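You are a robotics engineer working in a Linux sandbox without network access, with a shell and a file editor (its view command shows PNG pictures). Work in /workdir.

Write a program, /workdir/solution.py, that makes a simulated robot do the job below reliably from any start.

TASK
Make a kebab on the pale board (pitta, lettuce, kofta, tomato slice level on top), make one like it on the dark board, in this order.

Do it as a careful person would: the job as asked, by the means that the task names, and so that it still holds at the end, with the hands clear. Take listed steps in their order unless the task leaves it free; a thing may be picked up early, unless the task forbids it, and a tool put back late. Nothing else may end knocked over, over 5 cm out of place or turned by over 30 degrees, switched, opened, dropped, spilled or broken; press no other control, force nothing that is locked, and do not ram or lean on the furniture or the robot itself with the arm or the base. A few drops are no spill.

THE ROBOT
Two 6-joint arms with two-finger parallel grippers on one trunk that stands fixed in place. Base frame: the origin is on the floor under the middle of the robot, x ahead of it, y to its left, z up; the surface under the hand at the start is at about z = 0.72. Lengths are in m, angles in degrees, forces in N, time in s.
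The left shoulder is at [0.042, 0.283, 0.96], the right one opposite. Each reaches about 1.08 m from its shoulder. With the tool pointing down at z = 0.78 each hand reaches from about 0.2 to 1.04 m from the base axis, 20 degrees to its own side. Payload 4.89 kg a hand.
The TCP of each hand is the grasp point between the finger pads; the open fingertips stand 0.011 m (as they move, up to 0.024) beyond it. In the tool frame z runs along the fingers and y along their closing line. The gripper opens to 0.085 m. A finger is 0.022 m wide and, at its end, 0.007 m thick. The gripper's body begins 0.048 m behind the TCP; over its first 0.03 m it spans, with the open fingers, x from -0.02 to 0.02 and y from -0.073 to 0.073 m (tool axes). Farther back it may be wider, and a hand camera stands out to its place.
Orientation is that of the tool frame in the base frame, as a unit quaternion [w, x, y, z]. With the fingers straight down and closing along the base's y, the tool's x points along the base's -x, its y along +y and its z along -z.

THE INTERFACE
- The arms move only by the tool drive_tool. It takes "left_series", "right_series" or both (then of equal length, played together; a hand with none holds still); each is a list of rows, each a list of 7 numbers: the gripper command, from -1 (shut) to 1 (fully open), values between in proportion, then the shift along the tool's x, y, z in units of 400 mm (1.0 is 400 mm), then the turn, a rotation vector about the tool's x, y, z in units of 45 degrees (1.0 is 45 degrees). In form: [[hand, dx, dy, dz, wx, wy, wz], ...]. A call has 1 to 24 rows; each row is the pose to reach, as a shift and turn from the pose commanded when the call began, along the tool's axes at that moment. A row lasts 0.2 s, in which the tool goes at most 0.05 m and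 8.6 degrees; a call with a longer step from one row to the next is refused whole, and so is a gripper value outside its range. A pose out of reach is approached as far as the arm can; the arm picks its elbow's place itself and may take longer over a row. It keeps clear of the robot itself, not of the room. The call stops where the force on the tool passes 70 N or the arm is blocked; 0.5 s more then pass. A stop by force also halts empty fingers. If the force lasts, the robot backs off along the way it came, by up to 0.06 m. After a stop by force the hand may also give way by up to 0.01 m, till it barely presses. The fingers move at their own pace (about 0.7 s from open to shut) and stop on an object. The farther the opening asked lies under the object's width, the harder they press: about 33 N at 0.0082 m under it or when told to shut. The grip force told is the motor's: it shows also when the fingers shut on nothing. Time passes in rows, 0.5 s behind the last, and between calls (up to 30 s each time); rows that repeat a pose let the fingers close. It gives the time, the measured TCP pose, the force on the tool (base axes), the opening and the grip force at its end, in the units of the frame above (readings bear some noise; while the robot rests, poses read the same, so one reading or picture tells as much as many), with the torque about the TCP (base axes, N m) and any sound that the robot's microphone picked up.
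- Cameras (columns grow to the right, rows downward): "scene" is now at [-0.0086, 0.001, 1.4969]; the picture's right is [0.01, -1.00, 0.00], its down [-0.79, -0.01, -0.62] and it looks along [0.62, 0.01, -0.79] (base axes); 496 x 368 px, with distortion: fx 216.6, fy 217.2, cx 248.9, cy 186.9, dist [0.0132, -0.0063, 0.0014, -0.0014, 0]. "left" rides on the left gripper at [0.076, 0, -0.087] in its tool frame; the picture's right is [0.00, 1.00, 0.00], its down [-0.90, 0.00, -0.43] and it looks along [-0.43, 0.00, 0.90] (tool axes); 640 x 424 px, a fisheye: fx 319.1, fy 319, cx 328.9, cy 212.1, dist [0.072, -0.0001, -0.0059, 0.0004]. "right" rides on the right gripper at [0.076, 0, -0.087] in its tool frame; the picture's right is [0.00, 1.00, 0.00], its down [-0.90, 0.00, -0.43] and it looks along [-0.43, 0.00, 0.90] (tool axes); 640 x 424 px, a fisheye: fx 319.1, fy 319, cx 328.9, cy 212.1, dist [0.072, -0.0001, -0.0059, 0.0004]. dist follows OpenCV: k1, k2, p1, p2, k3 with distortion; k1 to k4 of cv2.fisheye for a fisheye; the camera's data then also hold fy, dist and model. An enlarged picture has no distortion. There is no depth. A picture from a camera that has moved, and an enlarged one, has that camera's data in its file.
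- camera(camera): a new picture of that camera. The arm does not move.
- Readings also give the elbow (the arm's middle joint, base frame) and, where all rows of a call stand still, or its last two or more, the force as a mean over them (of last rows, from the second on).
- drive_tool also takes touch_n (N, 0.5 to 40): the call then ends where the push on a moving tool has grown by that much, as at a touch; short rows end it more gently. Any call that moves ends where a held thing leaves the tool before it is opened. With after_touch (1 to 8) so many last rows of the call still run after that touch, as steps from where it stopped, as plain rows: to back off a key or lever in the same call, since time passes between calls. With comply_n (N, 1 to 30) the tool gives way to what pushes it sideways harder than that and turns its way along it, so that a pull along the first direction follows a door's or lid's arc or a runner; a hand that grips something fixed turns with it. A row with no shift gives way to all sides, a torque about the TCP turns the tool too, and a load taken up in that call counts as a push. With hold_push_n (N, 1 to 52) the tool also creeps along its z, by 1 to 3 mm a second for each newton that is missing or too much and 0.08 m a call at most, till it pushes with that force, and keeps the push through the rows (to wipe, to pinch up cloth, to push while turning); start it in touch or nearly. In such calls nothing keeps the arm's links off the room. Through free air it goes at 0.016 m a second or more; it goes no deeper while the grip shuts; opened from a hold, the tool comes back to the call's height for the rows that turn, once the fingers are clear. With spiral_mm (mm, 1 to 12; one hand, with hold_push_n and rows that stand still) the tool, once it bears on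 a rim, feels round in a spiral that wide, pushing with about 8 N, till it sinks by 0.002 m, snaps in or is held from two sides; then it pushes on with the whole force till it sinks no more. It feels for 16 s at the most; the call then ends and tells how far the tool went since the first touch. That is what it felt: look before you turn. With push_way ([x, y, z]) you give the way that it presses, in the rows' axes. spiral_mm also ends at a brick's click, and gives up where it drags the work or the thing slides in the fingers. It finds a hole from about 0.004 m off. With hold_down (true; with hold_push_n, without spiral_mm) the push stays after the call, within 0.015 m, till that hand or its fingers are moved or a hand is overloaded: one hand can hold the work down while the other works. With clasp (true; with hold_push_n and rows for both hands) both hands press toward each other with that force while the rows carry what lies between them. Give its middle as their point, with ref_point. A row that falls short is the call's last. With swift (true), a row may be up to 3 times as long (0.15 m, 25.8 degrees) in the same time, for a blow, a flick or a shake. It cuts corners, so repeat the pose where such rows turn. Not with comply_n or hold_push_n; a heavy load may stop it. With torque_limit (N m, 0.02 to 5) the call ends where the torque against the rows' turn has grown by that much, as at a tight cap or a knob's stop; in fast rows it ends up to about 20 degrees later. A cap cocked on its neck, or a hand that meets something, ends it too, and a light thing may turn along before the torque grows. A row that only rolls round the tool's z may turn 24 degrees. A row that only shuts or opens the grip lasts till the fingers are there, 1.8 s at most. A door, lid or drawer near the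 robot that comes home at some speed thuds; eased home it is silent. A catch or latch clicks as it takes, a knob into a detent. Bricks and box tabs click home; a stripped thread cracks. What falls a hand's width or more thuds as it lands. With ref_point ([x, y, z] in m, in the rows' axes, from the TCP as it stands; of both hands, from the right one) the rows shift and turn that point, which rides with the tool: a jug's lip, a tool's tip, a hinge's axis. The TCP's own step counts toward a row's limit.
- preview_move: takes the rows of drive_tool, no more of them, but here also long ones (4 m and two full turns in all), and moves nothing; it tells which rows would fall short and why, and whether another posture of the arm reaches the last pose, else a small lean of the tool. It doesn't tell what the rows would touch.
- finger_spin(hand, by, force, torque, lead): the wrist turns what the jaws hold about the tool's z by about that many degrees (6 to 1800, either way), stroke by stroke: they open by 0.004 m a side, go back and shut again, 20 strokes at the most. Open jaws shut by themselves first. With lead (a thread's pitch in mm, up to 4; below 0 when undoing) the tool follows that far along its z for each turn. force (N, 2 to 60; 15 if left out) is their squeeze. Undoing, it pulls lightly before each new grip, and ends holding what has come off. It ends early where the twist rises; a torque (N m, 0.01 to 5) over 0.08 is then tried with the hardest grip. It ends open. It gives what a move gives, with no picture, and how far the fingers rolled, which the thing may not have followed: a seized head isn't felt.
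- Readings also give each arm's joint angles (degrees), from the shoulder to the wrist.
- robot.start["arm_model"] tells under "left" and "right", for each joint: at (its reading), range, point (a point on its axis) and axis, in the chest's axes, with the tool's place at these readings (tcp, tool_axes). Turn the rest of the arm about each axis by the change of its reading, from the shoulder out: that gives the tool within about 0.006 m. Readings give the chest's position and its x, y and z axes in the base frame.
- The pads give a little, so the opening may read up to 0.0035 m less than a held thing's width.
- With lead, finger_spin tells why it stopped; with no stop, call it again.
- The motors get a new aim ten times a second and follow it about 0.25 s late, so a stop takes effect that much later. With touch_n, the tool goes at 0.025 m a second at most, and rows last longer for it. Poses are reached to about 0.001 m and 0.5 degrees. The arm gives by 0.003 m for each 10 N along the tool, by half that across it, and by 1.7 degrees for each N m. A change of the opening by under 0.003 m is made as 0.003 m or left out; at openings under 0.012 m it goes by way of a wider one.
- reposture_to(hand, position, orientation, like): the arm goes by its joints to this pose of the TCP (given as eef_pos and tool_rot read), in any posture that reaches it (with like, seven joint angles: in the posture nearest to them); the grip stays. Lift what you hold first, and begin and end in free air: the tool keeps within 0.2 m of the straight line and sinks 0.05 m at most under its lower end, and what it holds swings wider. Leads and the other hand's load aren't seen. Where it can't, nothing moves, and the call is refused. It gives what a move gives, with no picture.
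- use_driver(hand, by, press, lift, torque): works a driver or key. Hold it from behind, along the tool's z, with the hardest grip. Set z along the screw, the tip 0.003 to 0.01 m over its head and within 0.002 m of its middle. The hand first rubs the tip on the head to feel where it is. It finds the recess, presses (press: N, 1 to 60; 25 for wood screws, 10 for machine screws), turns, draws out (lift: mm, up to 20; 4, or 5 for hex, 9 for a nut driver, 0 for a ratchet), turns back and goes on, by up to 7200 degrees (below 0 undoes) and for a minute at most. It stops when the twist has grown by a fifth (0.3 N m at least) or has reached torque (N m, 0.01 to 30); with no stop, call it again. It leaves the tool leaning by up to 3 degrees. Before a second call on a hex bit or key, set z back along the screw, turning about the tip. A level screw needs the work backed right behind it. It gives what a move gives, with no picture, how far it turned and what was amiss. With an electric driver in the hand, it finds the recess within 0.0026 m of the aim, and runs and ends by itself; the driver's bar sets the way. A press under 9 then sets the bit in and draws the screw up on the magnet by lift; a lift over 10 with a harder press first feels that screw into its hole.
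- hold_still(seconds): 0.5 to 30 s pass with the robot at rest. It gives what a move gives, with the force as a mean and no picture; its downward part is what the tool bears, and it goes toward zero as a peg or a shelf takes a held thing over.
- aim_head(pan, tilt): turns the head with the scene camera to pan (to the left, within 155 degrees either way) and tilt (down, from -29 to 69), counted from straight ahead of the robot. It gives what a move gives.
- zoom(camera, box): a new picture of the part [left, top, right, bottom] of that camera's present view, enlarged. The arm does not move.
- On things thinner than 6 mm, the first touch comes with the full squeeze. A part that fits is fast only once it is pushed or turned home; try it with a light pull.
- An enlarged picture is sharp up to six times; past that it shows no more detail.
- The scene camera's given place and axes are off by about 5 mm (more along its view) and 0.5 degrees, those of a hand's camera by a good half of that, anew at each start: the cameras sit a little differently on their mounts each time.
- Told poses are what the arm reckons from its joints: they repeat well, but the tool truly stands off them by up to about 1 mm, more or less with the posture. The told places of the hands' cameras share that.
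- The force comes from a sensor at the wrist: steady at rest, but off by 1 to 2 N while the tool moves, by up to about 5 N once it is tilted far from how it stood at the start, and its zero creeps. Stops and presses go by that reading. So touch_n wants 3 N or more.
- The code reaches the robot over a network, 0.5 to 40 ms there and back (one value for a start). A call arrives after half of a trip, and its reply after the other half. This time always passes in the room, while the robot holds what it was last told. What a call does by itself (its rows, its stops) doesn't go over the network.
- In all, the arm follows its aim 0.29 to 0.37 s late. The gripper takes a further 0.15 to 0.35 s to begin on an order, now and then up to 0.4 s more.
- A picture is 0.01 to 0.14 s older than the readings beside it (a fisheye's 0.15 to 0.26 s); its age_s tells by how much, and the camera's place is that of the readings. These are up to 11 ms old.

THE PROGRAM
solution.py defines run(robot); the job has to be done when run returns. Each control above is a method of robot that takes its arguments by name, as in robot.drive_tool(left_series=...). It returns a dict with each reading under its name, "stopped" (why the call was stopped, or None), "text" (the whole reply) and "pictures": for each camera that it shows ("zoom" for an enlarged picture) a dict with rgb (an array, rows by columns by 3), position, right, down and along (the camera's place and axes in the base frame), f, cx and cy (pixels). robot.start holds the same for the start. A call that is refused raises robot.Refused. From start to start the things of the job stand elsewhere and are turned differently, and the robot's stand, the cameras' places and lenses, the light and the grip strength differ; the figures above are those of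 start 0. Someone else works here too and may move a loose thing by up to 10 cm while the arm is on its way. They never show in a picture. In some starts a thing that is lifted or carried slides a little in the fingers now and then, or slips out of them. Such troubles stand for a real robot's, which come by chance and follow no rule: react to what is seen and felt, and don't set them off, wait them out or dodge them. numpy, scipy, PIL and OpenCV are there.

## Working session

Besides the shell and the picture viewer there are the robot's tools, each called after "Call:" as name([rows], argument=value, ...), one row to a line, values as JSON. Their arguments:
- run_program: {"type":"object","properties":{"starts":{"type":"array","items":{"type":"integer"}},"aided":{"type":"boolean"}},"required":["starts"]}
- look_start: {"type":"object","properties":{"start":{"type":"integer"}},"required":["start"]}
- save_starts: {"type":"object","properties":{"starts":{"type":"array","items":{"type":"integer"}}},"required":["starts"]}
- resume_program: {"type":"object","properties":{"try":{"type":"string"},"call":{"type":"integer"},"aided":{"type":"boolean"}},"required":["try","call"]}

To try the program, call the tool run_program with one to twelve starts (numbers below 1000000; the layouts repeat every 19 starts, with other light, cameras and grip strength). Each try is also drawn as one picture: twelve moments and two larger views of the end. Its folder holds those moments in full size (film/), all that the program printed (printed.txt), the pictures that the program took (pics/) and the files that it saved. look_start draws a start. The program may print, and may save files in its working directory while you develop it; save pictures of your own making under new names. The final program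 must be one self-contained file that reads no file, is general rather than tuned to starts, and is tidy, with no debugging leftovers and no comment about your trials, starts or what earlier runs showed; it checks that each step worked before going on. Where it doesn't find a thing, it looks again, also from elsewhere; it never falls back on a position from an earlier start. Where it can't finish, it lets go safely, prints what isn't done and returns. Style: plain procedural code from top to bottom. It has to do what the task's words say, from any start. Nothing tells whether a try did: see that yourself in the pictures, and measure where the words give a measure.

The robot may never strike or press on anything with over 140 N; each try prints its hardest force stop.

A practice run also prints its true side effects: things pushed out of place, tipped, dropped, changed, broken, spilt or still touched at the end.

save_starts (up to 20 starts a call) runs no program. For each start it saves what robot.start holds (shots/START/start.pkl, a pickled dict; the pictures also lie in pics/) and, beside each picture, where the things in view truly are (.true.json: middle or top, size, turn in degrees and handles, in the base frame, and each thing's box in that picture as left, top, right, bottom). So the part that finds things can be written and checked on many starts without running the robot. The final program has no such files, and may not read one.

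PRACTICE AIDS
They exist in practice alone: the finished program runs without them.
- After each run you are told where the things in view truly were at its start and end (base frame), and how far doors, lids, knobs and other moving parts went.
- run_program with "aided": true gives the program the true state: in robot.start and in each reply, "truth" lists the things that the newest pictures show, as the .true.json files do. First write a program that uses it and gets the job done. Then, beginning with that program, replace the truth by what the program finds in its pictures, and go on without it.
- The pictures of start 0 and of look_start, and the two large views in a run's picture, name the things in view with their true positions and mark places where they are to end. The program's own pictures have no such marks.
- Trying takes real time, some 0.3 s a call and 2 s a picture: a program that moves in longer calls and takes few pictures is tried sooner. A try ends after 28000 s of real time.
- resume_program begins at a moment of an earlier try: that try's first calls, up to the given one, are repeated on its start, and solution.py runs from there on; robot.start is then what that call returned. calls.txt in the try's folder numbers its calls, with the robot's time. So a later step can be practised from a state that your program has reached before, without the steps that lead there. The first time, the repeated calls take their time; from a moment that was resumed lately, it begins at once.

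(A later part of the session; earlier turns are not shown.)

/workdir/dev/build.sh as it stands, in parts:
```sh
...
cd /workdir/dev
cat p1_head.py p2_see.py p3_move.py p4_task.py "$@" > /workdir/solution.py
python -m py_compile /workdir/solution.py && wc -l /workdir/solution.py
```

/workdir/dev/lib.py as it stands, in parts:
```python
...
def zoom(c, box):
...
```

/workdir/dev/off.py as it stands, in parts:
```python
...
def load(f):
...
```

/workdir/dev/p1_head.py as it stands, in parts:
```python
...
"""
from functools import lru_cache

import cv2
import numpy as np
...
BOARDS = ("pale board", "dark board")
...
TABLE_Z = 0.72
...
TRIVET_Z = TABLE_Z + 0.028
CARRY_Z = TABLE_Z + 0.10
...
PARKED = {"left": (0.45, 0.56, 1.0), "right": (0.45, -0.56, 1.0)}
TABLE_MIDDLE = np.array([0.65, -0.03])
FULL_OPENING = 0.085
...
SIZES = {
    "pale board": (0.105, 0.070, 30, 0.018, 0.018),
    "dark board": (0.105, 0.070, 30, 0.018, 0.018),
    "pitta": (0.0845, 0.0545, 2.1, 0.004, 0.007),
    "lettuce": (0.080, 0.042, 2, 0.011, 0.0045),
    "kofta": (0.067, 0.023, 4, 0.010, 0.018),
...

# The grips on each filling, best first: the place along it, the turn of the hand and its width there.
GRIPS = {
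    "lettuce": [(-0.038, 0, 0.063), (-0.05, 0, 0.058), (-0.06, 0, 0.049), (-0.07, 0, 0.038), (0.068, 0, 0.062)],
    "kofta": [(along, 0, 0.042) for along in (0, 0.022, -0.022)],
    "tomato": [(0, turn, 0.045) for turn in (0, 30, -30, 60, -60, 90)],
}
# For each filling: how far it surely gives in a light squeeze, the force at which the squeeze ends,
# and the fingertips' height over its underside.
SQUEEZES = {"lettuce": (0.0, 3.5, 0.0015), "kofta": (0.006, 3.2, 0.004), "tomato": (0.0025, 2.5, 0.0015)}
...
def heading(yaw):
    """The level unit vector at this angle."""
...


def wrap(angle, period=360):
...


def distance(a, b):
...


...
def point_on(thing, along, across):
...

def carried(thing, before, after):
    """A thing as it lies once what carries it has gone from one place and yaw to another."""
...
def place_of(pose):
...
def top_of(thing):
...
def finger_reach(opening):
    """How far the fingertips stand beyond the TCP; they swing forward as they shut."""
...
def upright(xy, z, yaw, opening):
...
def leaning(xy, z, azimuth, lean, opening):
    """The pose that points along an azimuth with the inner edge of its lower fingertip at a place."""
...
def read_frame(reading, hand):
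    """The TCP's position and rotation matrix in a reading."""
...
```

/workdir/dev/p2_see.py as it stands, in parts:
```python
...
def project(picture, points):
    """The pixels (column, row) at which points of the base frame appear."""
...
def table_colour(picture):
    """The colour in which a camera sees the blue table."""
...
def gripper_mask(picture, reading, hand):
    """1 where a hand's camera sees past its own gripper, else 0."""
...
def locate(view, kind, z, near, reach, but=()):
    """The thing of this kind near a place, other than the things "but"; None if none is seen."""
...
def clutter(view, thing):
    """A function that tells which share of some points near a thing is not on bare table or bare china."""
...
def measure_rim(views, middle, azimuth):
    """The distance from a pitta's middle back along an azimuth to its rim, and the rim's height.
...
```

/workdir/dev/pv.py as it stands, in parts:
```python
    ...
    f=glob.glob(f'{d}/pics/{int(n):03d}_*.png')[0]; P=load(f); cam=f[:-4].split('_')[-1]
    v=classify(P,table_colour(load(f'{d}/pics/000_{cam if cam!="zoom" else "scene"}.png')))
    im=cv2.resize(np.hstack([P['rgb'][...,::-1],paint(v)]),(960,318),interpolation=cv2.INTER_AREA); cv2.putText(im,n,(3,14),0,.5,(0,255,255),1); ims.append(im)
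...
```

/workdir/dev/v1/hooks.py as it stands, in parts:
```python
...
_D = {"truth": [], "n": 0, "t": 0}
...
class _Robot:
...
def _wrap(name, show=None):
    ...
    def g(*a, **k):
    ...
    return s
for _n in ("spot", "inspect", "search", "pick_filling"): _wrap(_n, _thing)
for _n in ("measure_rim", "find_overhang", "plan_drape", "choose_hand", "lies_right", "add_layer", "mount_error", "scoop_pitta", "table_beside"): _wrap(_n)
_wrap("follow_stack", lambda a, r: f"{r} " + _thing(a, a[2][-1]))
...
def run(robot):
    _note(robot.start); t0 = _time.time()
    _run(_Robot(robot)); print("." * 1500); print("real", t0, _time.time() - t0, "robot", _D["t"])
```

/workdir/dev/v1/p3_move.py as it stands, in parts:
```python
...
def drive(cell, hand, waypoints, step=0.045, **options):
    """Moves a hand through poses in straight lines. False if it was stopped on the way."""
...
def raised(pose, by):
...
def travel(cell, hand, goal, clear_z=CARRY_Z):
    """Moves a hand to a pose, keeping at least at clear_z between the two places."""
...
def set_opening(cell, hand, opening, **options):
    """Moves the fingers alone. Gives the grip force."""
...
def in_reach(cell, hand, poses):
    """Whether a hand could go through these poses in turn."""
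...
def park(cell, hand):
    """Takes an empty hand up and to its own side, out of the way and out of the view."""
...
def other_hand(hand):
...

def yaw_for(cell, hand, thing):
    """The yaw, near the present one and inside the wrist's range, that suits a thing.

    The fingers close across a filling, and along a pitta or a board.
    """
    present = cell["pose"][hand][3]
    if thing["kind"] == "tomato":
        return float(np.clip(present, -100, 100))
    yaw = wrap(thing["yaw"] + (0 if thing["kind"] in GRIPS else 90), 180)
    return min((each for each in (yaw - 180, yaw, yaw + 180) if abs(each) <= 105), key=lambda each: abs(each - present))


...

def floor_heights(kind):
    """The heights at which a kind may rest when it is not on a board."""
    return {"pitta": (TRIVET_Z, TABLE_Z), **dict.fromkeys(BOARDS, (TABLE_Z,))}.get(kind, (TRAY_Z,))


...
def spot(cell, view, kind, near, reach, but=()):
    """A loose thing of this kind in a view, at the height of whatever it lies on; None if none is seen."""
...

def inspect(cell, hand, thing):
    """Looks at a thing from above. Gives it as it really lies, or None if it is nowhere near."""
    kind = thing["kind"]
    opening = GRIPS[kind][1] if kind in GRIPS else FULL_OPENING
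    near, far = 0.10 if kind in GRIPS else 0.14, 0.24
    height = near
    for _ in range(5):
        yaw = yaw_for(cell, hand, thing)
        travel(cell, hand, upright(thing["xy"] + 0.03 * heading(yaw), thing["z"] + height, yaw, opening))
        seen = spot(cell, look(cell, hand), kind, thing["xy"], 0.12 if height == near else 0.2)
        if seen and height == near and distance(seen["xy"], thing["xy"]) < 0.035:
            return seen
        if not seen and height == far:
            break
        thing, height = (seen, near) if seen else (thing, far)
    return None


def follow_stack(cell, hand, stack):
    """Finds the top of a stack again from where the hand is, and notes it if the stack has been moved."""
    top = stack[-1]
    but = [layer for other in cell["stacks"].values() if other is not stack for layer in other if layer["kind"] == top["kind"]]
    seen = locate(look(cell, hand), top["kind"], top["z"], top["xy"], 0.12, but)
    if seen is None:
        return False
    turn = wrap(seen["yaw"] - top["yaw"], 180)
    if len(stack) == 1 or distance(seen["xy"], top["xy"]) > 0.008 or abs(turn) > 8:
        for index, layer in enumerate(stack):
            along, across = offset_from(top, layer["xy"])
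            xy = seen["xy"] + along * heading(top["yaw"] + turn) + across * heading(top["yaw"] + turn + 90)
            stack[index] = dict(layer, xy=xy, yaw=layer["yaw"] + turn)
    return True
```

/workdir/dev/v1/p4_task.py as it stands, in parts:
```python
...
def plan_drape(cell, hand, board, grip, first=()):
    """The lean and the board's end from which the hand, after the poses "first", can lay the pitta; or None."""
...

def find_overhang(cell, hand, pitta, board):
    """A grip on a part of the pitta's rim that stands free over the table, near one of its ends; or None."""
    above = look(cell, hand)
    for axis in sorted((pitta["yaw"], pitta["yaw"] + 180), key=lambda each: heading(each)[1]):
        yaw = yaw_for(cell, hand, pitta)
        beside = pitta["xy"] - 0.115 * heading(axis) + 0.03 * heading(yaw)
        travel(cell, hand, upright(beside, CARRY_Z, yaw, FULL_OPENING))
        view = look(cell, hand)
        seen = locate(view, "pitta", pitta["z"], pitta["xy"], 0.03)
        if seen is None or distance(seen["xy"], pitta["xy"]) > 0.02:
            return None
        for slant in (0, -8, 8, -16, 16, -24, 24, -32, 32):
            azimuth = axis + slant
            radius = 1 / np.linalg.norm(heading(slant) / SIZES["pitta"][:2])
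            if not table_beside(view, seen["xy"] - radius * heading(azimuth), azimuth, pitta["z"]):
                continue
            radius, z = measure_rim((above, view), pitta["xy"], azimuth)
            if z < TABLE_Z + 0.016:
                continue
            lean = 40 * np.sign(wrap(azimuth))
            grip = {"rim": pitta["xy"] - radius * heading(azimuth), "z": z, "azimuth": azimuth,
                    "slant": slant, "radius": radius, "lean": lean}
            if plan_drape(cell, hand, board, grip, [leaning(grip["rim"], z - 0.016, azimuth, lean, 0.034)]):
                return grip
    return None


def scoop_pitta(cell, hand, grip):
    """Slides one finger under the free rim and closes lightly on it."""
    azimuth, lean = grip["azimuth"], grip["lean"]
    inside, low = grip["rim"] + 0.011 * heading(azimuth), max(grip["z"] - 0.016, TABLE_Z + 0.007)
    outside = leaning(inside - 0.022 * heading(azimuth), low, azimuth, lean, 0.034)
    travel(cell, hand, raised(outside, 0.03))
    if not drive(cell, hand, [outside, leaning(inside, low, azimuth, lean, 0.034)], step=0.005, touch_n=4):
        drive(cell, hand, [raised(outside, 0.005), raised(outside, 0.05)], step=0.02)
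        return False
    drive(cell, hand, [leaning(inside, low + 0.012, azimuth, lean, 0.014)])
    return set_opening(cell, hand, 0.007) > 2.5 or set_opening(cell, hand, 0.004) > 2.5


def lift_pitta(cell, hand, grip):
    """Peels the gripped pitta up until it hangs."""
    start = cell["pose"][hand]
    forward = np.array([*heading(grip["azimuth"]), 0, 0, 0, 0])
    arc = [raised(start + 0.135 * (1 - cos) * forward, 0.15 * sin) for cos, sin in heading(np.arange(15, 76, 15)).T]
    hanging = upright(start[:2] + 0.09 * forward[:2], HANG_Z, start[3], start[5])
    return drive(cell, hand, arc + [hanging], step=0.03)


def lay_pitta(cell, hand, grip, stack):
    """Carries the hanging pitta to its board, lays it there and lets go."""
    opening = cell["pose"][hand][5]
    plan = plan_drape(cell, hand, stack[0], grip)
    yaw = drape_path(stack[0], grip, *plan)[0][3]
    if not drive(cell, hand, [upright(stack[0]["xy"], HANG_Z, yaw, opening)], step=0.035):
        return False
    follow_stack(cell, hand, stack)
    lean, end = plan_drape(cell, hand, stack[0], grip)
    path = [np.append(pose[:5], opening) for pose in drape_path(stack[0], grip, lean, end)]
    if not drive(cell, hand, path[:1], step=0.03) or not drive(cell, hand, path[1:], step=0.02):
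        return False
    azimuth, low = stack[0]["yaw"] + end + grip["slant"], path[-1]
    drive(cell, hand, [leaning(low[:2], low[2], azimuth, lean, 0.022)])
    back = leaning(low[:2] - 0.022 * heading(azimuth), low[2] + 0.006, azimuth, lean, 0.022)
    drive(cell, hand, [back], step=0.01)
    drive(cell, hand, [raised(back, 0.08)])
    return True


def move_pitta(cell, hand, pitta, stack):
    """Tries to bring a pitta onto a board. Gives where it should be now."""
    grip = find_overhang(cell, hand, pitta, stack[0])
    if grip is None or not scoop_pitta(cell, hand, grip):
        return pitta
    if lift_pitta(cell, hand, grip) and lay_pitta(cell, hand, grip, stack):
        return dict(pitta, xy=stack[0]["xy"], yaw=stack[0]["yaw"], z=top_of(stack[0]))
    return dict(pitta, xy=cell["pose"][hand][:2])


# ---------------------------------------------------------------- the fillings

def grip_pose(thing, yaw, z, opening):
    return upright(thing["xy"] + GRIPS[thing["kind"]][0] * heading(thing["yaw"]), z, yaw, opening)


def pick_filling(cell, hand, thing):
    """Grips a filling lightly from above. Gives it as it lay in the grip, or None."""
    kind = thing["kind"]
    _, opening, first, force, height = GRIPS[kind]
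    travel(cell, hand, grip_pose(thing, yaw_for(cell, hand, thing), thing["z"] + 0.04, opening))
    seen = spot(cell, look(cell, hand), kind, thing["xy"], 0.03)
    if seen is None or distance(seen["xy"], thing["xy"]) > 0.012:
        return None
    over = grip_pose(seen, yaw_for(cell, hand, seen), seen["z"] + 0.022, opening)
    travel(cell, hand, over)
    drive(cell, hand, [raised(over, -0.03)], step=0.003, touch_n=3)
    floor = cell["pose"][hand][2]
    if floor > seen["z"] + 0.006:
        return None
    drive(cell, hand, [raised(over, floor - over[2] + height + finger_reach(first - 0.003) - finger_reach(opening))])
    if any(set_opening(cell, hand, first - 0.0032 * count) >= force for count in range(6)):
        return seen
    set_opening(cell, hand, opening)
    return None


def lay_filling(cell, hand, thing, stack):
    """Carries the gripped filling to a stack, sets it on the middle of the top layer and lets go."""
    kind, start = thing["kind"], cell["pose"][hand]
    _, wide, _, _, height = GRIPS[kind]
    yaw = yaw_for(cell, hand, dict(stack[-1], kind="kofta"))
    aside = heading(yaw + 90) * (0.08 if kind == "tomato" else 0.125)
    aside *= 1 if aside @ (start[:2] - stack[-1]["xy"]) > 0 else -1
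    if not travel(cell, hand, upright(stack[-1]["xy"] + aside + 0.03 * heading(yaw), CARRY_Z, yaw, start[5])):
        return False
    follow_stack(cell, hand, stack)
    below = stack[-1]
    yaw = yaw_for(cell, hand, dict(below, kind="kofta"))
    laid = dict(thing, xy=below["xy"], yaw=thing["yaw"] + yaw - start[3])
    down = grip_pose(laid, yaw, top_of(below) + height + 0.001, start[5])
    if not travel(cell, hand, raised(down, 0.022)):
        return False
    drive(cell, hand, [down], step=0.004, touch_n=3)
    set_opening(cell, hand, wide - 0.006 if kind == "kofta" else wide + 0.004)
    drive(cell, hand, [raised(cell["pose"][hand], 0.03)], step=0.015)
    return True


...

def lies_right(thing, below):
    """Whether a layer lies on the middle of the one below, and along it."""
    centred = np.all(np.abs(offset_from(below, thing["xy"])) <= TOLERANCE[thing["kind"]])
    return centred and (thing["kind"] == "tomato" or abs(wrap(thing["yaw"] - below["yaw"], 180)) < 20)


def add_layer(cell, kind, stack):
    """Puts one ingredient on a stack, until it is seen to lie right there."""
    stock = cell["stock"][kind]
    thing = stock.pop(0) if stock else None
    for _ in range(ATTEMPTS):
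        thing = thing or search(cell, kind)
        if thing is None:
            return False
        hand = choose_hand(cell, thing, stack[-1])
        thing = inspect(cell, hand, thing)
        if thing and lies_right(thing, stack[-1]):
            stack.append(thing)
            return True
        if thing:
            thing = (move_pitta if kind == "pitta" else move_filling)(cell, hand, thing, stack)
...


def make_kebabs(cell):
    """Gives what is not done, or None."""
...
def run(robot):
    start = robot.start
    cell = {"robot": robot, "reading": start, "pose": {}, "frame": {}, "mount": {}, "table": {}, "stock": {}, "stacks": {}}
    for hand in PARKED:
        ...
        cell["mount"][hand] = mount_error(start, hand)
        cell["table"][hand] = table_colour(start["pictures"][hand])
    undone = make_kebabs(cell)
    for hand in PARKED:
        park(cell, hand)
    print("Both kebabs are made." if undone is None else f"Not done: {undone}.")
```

```bash
cd /workdir/dev
python - <<'E'
s=open('p3_move.py').read()
a=s.index("def yaw_for("); b=s.index("def floor_heights(")
s=s[:a]+'''def holds(cell, hand):
    return cell["reading"][hand + "_grip_force"] > 0.7


def put_down(cell, hand):
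    """Lowers whatever a hand still holds until it touches, and lets go."""
    if holds(cell, hand):
        pose = cell["pose"][hand]
        drive(cell, hand, [raised(pose, TABLE_Z + 0.004 - pose[2])], step=0.005, touch_n=3)
        set_opening(cell, hand, min(pose[5] + 0.025, FULL_OPENING))
        drive(cell, hand, [raised(cell["pose"][hand], 0.05)])


def wrist_yaw(cell, hand, yaw):
    """This yaw or its opposite: the one inside the wrist's range that is nearest to the present one."""
    yaws = wrap(yaw, 180) + np.array([-180, 0, 180])
    return min(yaws[np.abs(yaws) <= 105], key=lambda each: abs(each - cell["pose"][hand][3]))


def viewing_yaw(cell, hand, thing):
    """The yaw at which the fingers close across a filling, and along a pitta or a board."""
    return wrist_yaw(cell, hand, thing["yaw"] + (0 if thing["kind"] in GRIPS else 90))


def choose_hand(cell, thing, target):
    """The hand that reaches both a thing and where it is to go, with the other one parked."""
    first = "left" if thing["kind"] == "pitta" or thing["kind"] in BOARDS else "right"
    for hand in (first, other_hand(first), first):
        park(cell, other_hand(hand))
        ends = [upright(each["xy"], each["z"] + 0.03, viewing_yaw(cell, hand, each), FULL_OPENING)
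                for each in (thing, target)]
        if in_reach(cell, hand, ends):
            break
    return hand


# ---------------------------------------------------------------- finding things

def look(cell, hand):
    """A classified picture from a hand's camera."""
    reading = cell["reading"]
    picture = dict(cell["robot"].camera(camera=hand)["pictures"][hand])
    picture["position"] = picture["position"] + read_frame(reading, hand)[1] @ cell["mount"][hand]
    return classify(picture, gripper_mask(picture, reading, hand))


def overview(cell):
    """A classified, enlarged picture of the table from the head, with both hands parked."""
    for hand in PARKED:
        park(cell, hand)
    whole = cell["robot"].camera(camera="scene")["pictures"]["scene"]
    corners = project(whole, [(*(TABLE_MIDDLE + (x, y)), TABLE_Z) for x in (-0.36, 0.36) for y in (-0.6, 0.6)])
    box = np.clip([corners.min(axis=0), corners.max(axis=0)], 0, whole["rgb"].shape[1::-1]).astype(int)
    return classify(cell["robot"].zoom(camera="scene", box=box.ravel().tolist())["pictures"]["zoom"])


'''+s[b:]
a=s.index("def inspect(")
s=s[:a]+'''def inspect(cell, hand, thing):
    """Looks at a thing from above. Gives it as it really lies, with the view; None if it is nowhere near."""
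    kind = thing["kind"]
    near, far = 0.10 if kind in GRIPS else 0.14, 0.24
    height = near
    for _ in range(5):
        yaw = viewing_yaw(cell, hand, thing)
        travel(cell, hand, upright(thing["xy"] + 0.03 * heading(yaw), thing["z"] + height, yaw, FULL_OPENING))
        view = look(cell, hand)
        seen = spot(cell, view, kind, thing["xy"], 0.12 if height == near else 0.2)
        if seen and height == near and distance(seen["xy"], thing["xy"]) < 0.035:
            return dict(seen, view=view)
        if not seen and height == far:
            break
        thing, height = (seen, near) if seen else (thing, far)
    return None


def follow_stack(cell, view, stack):
    """Finds the top of a stack again, and notes it if the stack has been moved. False if it is not seen."""
    top = stack[-1]
    but = [layer for other in cell["stacks"].values() for layer in other
           if other is not stack and layer["kind"] == top["kind"]]
    seen = locate(view, top["kind"], top["z"], top["xy"], 0.12, but)
    if seen is None:
        return False
    turn = wrap(seen["yaw"] - top["yaw"], 180)
    if len(stack) == 1 or distance(seen["xy"], top["xy"]) > 0.008 or abs(turn) > 8:
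        stack[:] = [carried(layer, top, dict(seen, yaw=top["yaw"] + turn)) for layer in stack]
    return True


'''
open('p3_move.py','w').write(s)

s=open('p4_task.py').read()
s=s.replace('''def find_overhang(cell, hand, pitta, board):
    """A grip on a part of the pitta's rim that stands free over the table, near one of its ends; or None."""
    above = look(cell, hand)
''','''def find_overhang(cell, hand, pitta, board):
    """A grip on a part of the pitta's rim that stands free over the table, near one of its ends; or None."""
''').replace("yaw = yaw_for(cell, hand, pitta)","yaw = viewing_yaw(cell, hand, pitta)").replace("measure_rim((above, view)",'measure_rim((pitta["view"], view)')
s=s.replace("set_opening(cell, hand, 0.007) > 2.5 or set_opening(cell, hand, 0.004) > 2.5","any(set_opening(cell, hand, opening) > 2.5 for opening in (0.009, 0.006, 0.003))")
s=s.replace('''    follow_stack(cell, hand, stack)
    lean, end = plan_drape(cell, hand, stack[0], grip)
''','''    follow_stack(cell, look(cell, hand), stack)
    lean, end = plan_drape(cell, hand, stack[0], grip) or plan
''')
a=s.index("def grip_pose("); b=s.index("def lies_right(")
s=s[:a]+'''def choose_grip(thing, failed):
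    """The grip with the most room for the fingers, and unlike those that have failed."""
    taken = clutter(thing["view"], thing)
    footprint = np.stack(np.meshgrid(np.linspace(-0.011, 0.011, 12), np.linspace(-0.001, 0.0085, 11))).reshape(2, -1)
    grips = []
    for rank, (along, turn, width) in enumerate(GRIPS[thing["kind"]]):
        frame = {"xy": point_on(thing, along, 0), "yaw": thing["yaw"] + turn}
        for left, right in product(width / 2 + np.array([0.004, 0.006, 0.008]), repeat=2):
            pads = np.array([point_on(frame, 0, left), point_on(frame, 0, -right)])
            cost = 0.12 * rank + 15 * abs(left - right) - 10 * (left + right - width)
            for side, gap in ((1, left), (-1, right)):
                cost += taken(point_on(frame, footprint[0, :, None], side * (gap + footprint[1, :, None])))
            cost += sum(np.exp(-distance(pads, other) / 0.008) for other in failed)
            grips.append({"cost": cost, "along": along, "turn": turn, "width": width, "pads": pads,
                          "across": (left - right) / 2, "opening": left + right})
    return min(grips, key=lambda grip: grip["cost"])


def grip_pose(cell, hand, thing, grip, height):
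    yaw = thing["yaw"] + grip["turn"]
    xy = point_on(thing, grip["along"], 0) + grip["across"] * heading(yaw + 90)
    return upright(xy, thing["z"] + height, wrist_yaw(cell, hand, yaw), grip["opening"])


def pick_filling(cell, hand, thing, grip, leeway):
    """Grips a filling lightly from above. Gives it as it lies between the fingers, or None.

    The fingers feel their way down, and may be stopped higher than the filling's underside by the leeway.
    """
    give, force, height = SQUEEZES[thing["kind"]]
    travel(cell, hand, grip_pose(cell, hand, thing, grip, 0.04))
    seen = spot(cell, look(cell, hand), thing["kind"], thing["xy"], 0.03)
    if seen is None or distance(seen["xy"], thing["xy"]) > 0.012 or abs(wrap(seen["yaw"] - thing["yaw"])) > 20:
        return None
    over = grip_pose(cell, hand, seen, grip, 0.022)
    travel(cell, hand, over)
    touched = not drive(cell, hand, [raised(over, -0.03)], step=0.003, touch_n=3)
    floor = cell["pose"][hand][2] if touched else seen["z"]
    if floor > seen["z"] + height + leeway:
        return None
    underside, first = min(floor, seen["z"] + 0.002), grip["width"] - give
    tips = max(floor + 0.0015, underside + height) + finger_reach(first - 0.003) - finger_reach(grip["opening"])
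    drive(cell, hand, [raised(over, tips - over[2])])
    if any(set_opening(cell, hand, first - 0.0032 * count) >= force for count in range(6)):
        return dict(seen, xy=seen["xy"] + over[:2] - point_on(seen, grip["along"], 0), z=underside)
    set_opening(cell, hand, grip["opening"])
    return None


def lay_filling(cell, hand, thing, grip, stack):
    """Carries the gripped filling to a stack, sets it on the middle of the top layer and lets go."""
    start = cell["pose"][hand]
    for side, z in ((1, CARRY_Z), (1, CARRY_Z + 0.08), (-1, CARRY_Z + 0.04)):
        yaw = wrist_yaw(cell, hand, stack[-1]["yaw"])
        aside = heading(yaw + 90) * (0.08 if thing["kind"] == "tomato" else 0.125)
        aside *= side if aside @ (start[:2] - stack[-1]["xy"]) > 0 else -side
        beside = upright(stack[-1]["xy"] + aside + 0.03 * heading(yaw), z, yaw, start[5])
        if not travel(cell, hand, beside) or not holds(cell, hand):
            return False
        view = look(cell, hand)
        if follow_stack(cell, view, stack):
            break
    else:
        return False
    held, below = carried(thing, place_of(start), place_of(beside)), stack[-1]
    held = slid(view, held) or held
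    turn = wrap(below["yaw"] - (yaw if held["kind"] == "tomato" else held["yaw"]), 180)
    goal = carried(place_of(beside), held, {"xy": below["xy"], "z": top_of(below) + 0.001, "yaw": held["yaw"] + turn})
    down = upright(goal["xy"], goal["z"], goal["yaw"], start[5])
    if not travel(cell, hand, raised(down, 0.022)):
        return False
    drive(cell, hand, [down], step=0.004, touch_n=3)
    set_opening(cell, hand, grip["width"] + 0.011)
    drive(cell, hand, [raised(cell["pose"][hand], 0.03)], step=0.015)
    return True


def slid(view, held):
    """A held filling as it now lies, if it is clearly seen to have slid in the fingers; else None."""
    seen = locate(view, held["kind"], held["z"], held["xy"], 0.03)
    if seen is None or seen["fit"] < 0.45:
        return None
    turned = held["kind"] != "tomato" and abs(wrap(seen["yaw"] - held["yaw"], 180)) > 6
    return seen if turned or distance(seen["xy"], held["xy"]) > 0.005 else None


def move_filling(cell, hand, thing, stack, failed):
    """Tries to bring a filling onto a stack. Gives where it should be now."""
    grip = choose_grip(thing, failed)
    gripped = pick_filling(cell, hand, thing, grip, 0.004 + 0.002 * len(failed))
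    if gripped is None:
        failed.append(grip["pads"])
        return thing
    if lay_filling(cell, hand, gripped, grip, stack):
        return dict(thing, xy=stack[-1]["xy"], yaw=stack[-1]["yaw"], z=top_of(stack[-1]))
    put_down(cell, hand)
    return dict(thing, xy=cell["pose"][hand][:2], yaw=cell["pose"][hand][3])


# ---------------------------------------------------------------- the job

'''+s[b:]
s=s.replace('''    thing = stock.pop(0) if stock else None
''','''    thing, failed = stock.pop(0) if stock else None, []
''').replace("(cell, hand, thing, stack)\n    return False","(cell, hand, thing, stack, failed)\n    return False").replace("def move_pitta(cell, hand, pitta, stack):","def move_pitta(cell, hand, pitta, stack, failed):")
s=s.replace('''        cell["table"][hand] = table_colour(start["pictures"][hand])\n''','').replace('"table": {}, ','')
open('p4_task.py','w').write(s)
s=open('p1_head.py').read().replace("from functools import lru_cache\n","from functools import lru_cache\nfrom itertools import product\n")
open('p1_head.py','w').write(s)

s=open('hooks.py').read()
s=s.replace('print("." * 1500); ','')
s=s.replace('for _n in ("spot", "inspect", "search", "pick_filling"):','''_wrap("choose_grip", lambda a, r: {k: round(float(v), 4) for k, v in r.items() if k != "pads"})
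_classify = classify
def classify(picture, mask=1):
    _D["k"] = _D.get("k", 0) + 1
    _pickle.dump({"picture": {k: v for k, v in picture.items() if k != "rgb"}, "png": cv2.imencode(".png", picture["rgb"])[1], "mask": None if np.isscalar(mask) else np.packbits(mask), "truth": _D.get("now"), "n": _D["n"]}, open(f"view{_D['n']:03d}.pkl", "wb"))
    return _classify(picture, mask)
for _n in ("spot", "inspect", "search", "pick_filling", "slid"):''')
open('hooks.py','w').write(s)
s=open('pv.py').read().replace("""classify(P,table_colour(load(f'{d}/pics/000_{cam if cam!="zoom" else "scene"}.png')))""","classify(P)")
open('pv.py','w').write(s)
E
./build.sh hooks.py
cat > /tmp/t.py <<'E'
exec(open('/workdir/dev/off.py').read()); exec(open('/workdir/dev/p3_move.py').read()); exec(open('/workdir/dev/p4_task.py').read())
ims=[]
for d,n,kind,near in [('014_start3',58,'lettuce',(0.684,-0.2)),('014_start4',195,'kofta',(0.722,-0.2)),('014_start3',45,'lettuce',(0.727,-0.468)),('014_start4',42,'lettuce',None),('014_start4',66,'kofta',None),('014_start4',89,'tomato',None)]:
    P=load(glob.glob(f'/workdir/runs/{d}/pics/{n:03d}_*.png')[0]); v=classify(P)
    if near is None: near=P['position'][:2]+P['down'][:2]*0.1
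    t=locate(v,kind,0.724,np.array(near),0.12); t['view']=v
    im=P['rgb'][...,::-1].copy(); failed=[]
    for k,col in enumerate([(0,0,255),(0,200,255),(255,255,0)]):
        t0=time.time(); g=choose_grip(t,failed); failed.append(g['pads']); print(d,n,kind,round(t['fit'],2),{a:round(float(b),4) for a,b in g.items() if a!='pads'},round(time.time()-t0,2))
        fr={'xy':g['pads'].mean(0),'yaw':t['yaw']+g['turn']}
        for s in (1,-1):
            q=np.array([[*point_on(fr,a,s*(g['opening']/2+b)),0.726] for a,b in ((-.011,0),(.011,0),(.011,.007),(-.011,.007))])
            cv2.polylines(im,[project(P,q).round().astype(np.int32)],True,col,1)
    ims.append(im)
cv2.imwrite('/tmp/a.png',np.vstack([np.hstack(ims[:3]),np.hstack(ims[3:])]))
E
python /tmp/t.py
```

```text
866 /workdir/solution.py
014_start3 58 lettuce 0.85 {'cost': 0.3968, 'along': 0.068, 'turn': 0.0, 'width': 0.062, 'across': 0.0, 'opening': 0.078} 0.02
014_start3 58 lettuce 0.85 {'cost': 0.8161, 'along': -0.038, 'turn': 0.0, 'width': 0.063, 'across': -0.002, 'opening': 0.075} 0.02
014_start3 58 lettuce 0.85 {'cost': 1.0646, 'along': -0.06, 'turn': 0.0, 'width': 0.049, 'across': -0.001, 'opening': 0.059} 0.02
014_start4 195 kofta 0.56 {'cost': -0.0334, 'along': 0.0, 'turn': 0.0, 'width': 0.042, 'across': -0.002, 'opening': 0.054} 0.02
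014_start4 195 kofta 0.56 {'cost': 0.2418, 'along': -0.022, 'turn': 0.0, 'width': 0.042, 'across': -0.002, 'opening': 0.054} 0.02
014_start4 195 kofta 0.56 {'cost': 0.2555, 'along': 0.022, 'turn': 0.0, 'width': 0.042, 'across': -0.001, 'opening': 0.056} 0.02
014_start3 45 lettuce 0.83 {'cost': 0.0416, 'along': -0.05, 'turn': 0.0, 'width': 0.058, 'across': 0.0, 'opening': 0.066} 0.02
014_start3 45 lettuce 0.83 {'cost': 0.1879, 'along': -0.038, 'turn': 0.0, 'width': 0.063, 'across': 0.002, 'opening': 0.075} 0.02
014_start3 45 lettuce 0.83 {'cost': 0.2275, 'along': -0.07, 'turn': 0.0, 'width': 0.038, 'across': 0.0, 'opening': 0.054} 0.02
014_start4 42 lettuce 0.82 {'cost': 0.1691, 'along': -0.06, 'turn': 0.0, 'width': 0.049, 'across': 0.0, 'opening': 0.065} 0.02
014_start4 42 lettuce 0.82 {'cost': 0.333, 'along': -0.07, 'turn': 0.0, 'width': 0.038, 'across': 0.0, 'opening': 0.054} 0.02
014_start4 42 lettuce 0.82 {'cost': 0.3693, 'along': -0.05, 'turn': 0.0, 'width': 0.058, 'across': 0.002, 'opening': 0.07} 0.01
014_start4 66 kofta 0.59 {'cost': -0.0007, 'along': 0.022, 'turn': 0.0, 'width': 0.042, 'across': 0.0, 'opening': 0.058} 0.01
014_start4 66 kofta 0.59 {'cost': 0.1586, 'along': 0.0, 'turn': 0.0, 'width': 0.042, 'across': 0.001, 'opening': 0.052} 0.01
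014_start4 66 kofta 0.59 {'cost': 0.312, 'along': -0.022, 'turn': 0.0, 'width': 0.042, 'across': 0.001, 'opening': 0.056} 0.01
014_start4 89 tomato 0.9 {'cost': -0.16, 'along': 0.0, 'turn': 0.0, 'width': 0.045, 'across': 0.0, 'opening': 0.061} 0.01
014_start4 89 tomato 0.9 {'cost': 0.0214, 'along': 0.0, 'turn': 30.0, 'width': 0.045, 'across': 0.0, 'opening': 0.061} 0.01
014_start4 89 tomato 0.9 {'cost': 0.1459, 'along': 0.0, 'turn': -30.0, 'width': 0.045, 'across': 0.0, 'opening': 0.061} 0.01
```

View /tmp/a.png

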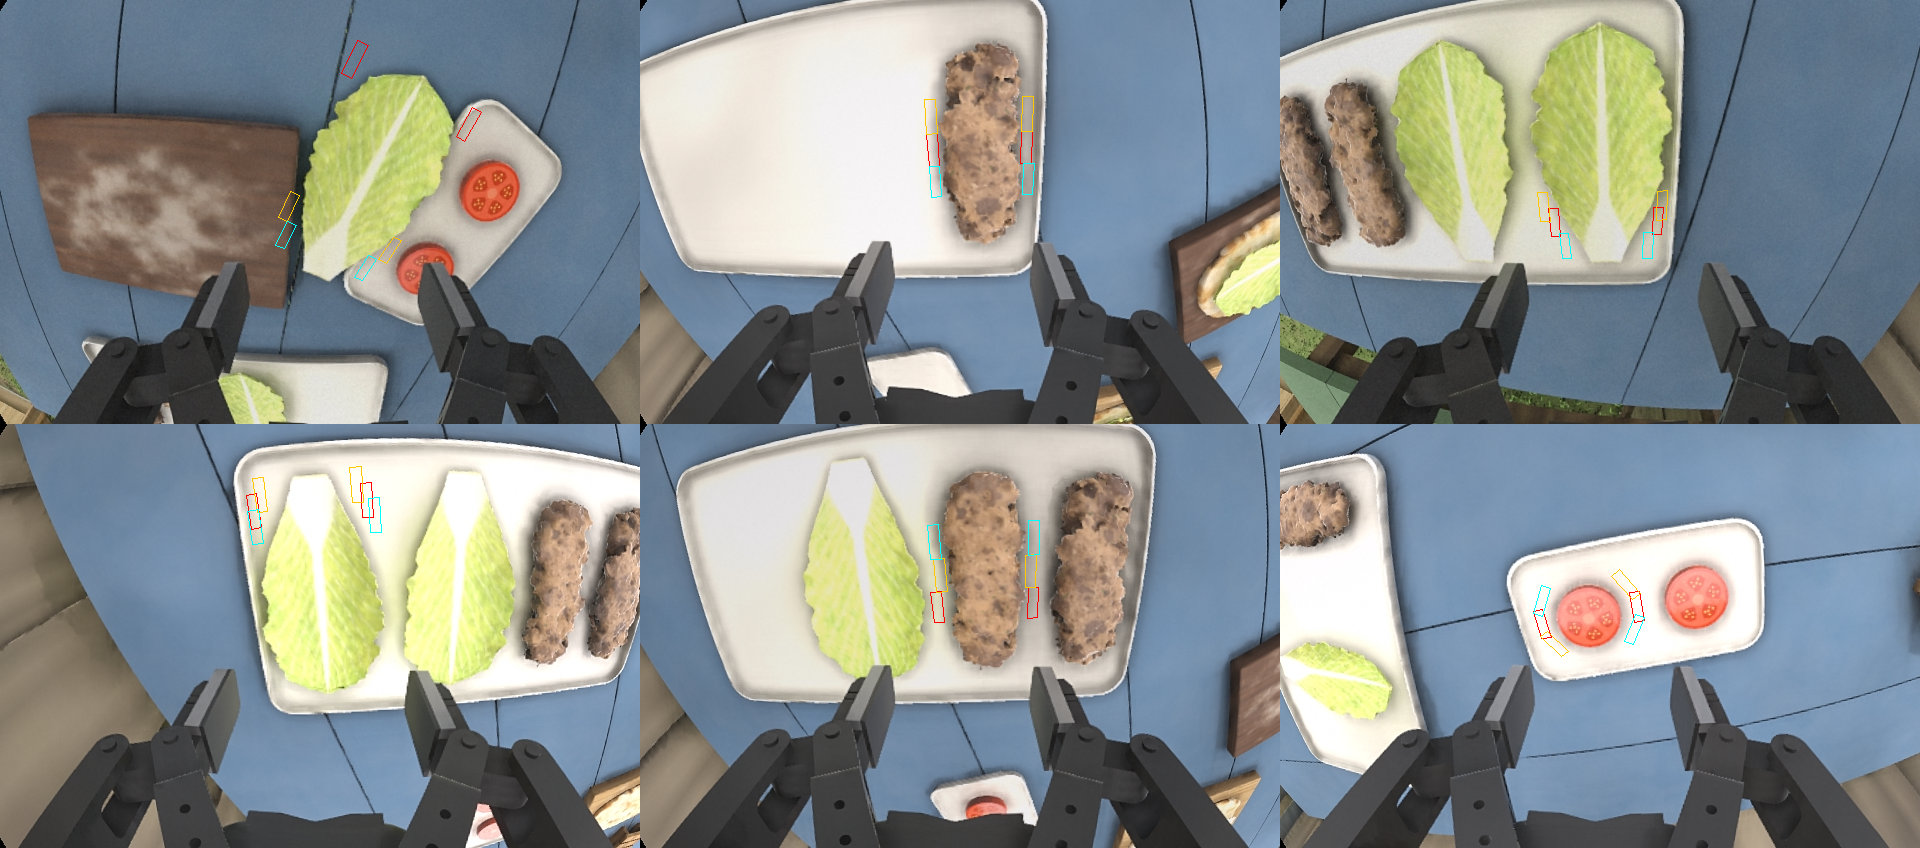

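```bash
cd /workdir/dev
python - <<'E'
s=open('p1_head.py').read()
a=s.index("# The grips on each filling"); b=s.index("# For each filling: how far it surely")
s=s[:a]+'''# The grips on each filling: the place along it, the turn of the hand, its width there and a drawback.
GRIPS = {
    "lettuce": [(-0.038, 0, 0.063, 0), (-0.05, 0, 0.058, 0.1), (-0.06, 0, 0.049, 0.2), (-0.07, 0, 0.038, 0.35),
                (0, 0, 0.08, 0.5), (0.058, 0, 0.07, 0.6)],
    "kofta": [(0, 0, 0.042, 0), (0.02, 0, 0.042, 0.4), (-0.02, 0, 0.042, 0.4)],
    "tomato": [(0, turn, 0.045, abs(turn) / 300) for turn in (0, 30, -30, 60, -60, 90)],
}
'''+s[b:]
open('p1_head.py','w').write(s)
s=open('p4_task.py').read()
s=s.replace('for rank, (along, turn, width) in enumerate(GRIPS[thing["kind"]]):','for along, turn, width, drawback in GRIPS[thing["kind"]]:').replace("0.12 * rank","drawback")
s=s.replace('''        for left, right in product(width / 2 + np.array([0.004, 0.006, 0.008]), repeat=2):''','''        for left, right in product(np.minimum(width + np.array([0.008, 0.012, 0.016]), FULL_OPENING) / 2, repeat=2):''')
s=s.replace('''    if seen is None or distance(seen["xy"], thing["xy"]) > 0.012 or abs(wrap(seen["yaw"] - thing["yaw"])) > 20:
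        return None
''','''    if seen is None or distance(seen["xy"], thing["xy"]) > 0.012:
        return None
    seen["yaw"] = thing["yaw"] + wrap(seen["yaw"] - thing["yaw"], 180)
''')
s=s.replace('''    set_opening(cell, hand, grip["width"] + 0.011)''','''    set_opening(cell, hand, min(grip["width"] + 0.011, FULL_OPENING))''')
a=s.index("def lift_pitta(")
s=s[:a]+'''def choose_pinch(cell, hand, pitta, board, failed):
    """A grip on an end of a pitta that lies flat, unlike those that have failed; or None."""
    grips = []
    for axis, slant in product((pitta["yaw"], pitta["yaw"] + 180), (0, -15, 15)):
        radius = 1 / np.linalg.norm(heading(slant) / SIZES["pitta"][:2])
        rim = pitta["xy"] - radius * heading(axis + slant)
        cost = abs(slant) / 60 + 0.1 * heading(axis)[1] + sum(np.exp(-distance(rim, other) / 0.02) for other in failed)
        grips.append({"rim": rim, "z": pitta["z"], "azimuth": axis + slant, "slant": slant, "radius": radius,
                      "lean": np.sign(wrap(axis + slant)), "cost": cost, "flat": True})
    for grip in sorted(grips, key=lambda each: each["cost"]):
        if plan_drape(cell, hand, board, grip, [pinch_pose(grip)]):
            return grip
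    return None


def pinch_pose(grip):
    xy = grip["rim"] + 0.017 * heading(grip["azimuth"])
    return upright(xy, grip["z"] + 0.035, wrap(grip["azimuth"] - 90 * grip["lean"]), 0.04)


def pinch_pitta(cell, hand, grip):
    """Comes down astride the rim and pinches up a fold."""
    over = pinch_pose(grip)
    travel(cell, hand, over)
    if drive(cell, hand, [raised(over, -0.07)], step=0.004, touch_n=3):
        return False
    if set_opening(cell, hand, 0.005, hold_push_n=3) > 2.5 or set_opening(cell, hand, 0.002) > 2.5:
        return True
    set_opening(cell, hand, over[5])
    return False


'''+s[a:]
a=s.index("def move_pitta("); b=s.index("# ---------------------------------------------------------------- the fillings")
s=s[:a]+'''def move_pitta(cell, hand, pitta, stack, failed):
    """Tries to bring a pitta onto a board. Gives where it should be now."""
    if pitta["z"] == TRIVET_Z and len(failed) < 3:
        grip, take = find_overhang(cell, hand, pitta, stack[0]), scoop_pitta
    else:
        grip, take = choose_pinch(cell, hand, pitta, stack[0], failed), pinch_pitta
    if grip is None or not take(cell, hand, grip):
        failed.append(grip["rim"] if grip else pitta["xy"])
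        return pitta
    if lift_pitta(cell, hand, grip) and lay_pitta(cell, hand, grip, stack):
        return dict(pitta, xy=stack[0]["xy"], yaw=stack[0]["yaw"], z=top_of(stack[0]))
    put_down(cell, hand)
    return dict(pitta, xy=cell["pose"][hand][:2])


'''+s[b:]
s=s.replace('''    plan = plan_drape(cell, hand, stack[0], grip)
''','''    plan = plan_drape(cell, hand, stack[0], grip)
    if plan is None:
        return False
''')
s=s.replace('''    drive(cell, hand, [leaning(low[:2], low[2], azimuth, lean, 0.022)])
    back = leaning(low[:2] - 0.022 * heading(azimuth), low[2] + 0.006, azimuth, lean, 0.022)
''','''    wide = 0.04 if grip.get("flat") else 0.022
    drive(cell, hand, [leaning(low[:2], low[2], azimuth, lean, wide)])
    back = leaning(low[:2] - 0.022 * heading(azimuth), low[2] + 0.006, azimuth, lean, wide)
''')
s=s.replace('''    undone = make_kebabs(cell)
    for hand in PARKED:
        park(cell, hand)
''','''    try:
        undone = make_kebabs(cell)
    except robot.Refused as refusal:
        undone = f"the kebabs are unfinished, as the robot refused a call ({refusal})"
    for hand in PARKED:
        put_down(cell, hand)
        park(cell, hand)
''')
open('p4_task.py','w').write(s)
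s=open('hooks.py').read().replace('"scoop_pitta", "table_beside"','"scoop_pitta", "choose_pinch", "pinch_pitta"')
open('hooks.py','w').write(s)
E
./build.sh hooks.py
```

```text
912 /workdir/solution.py
```

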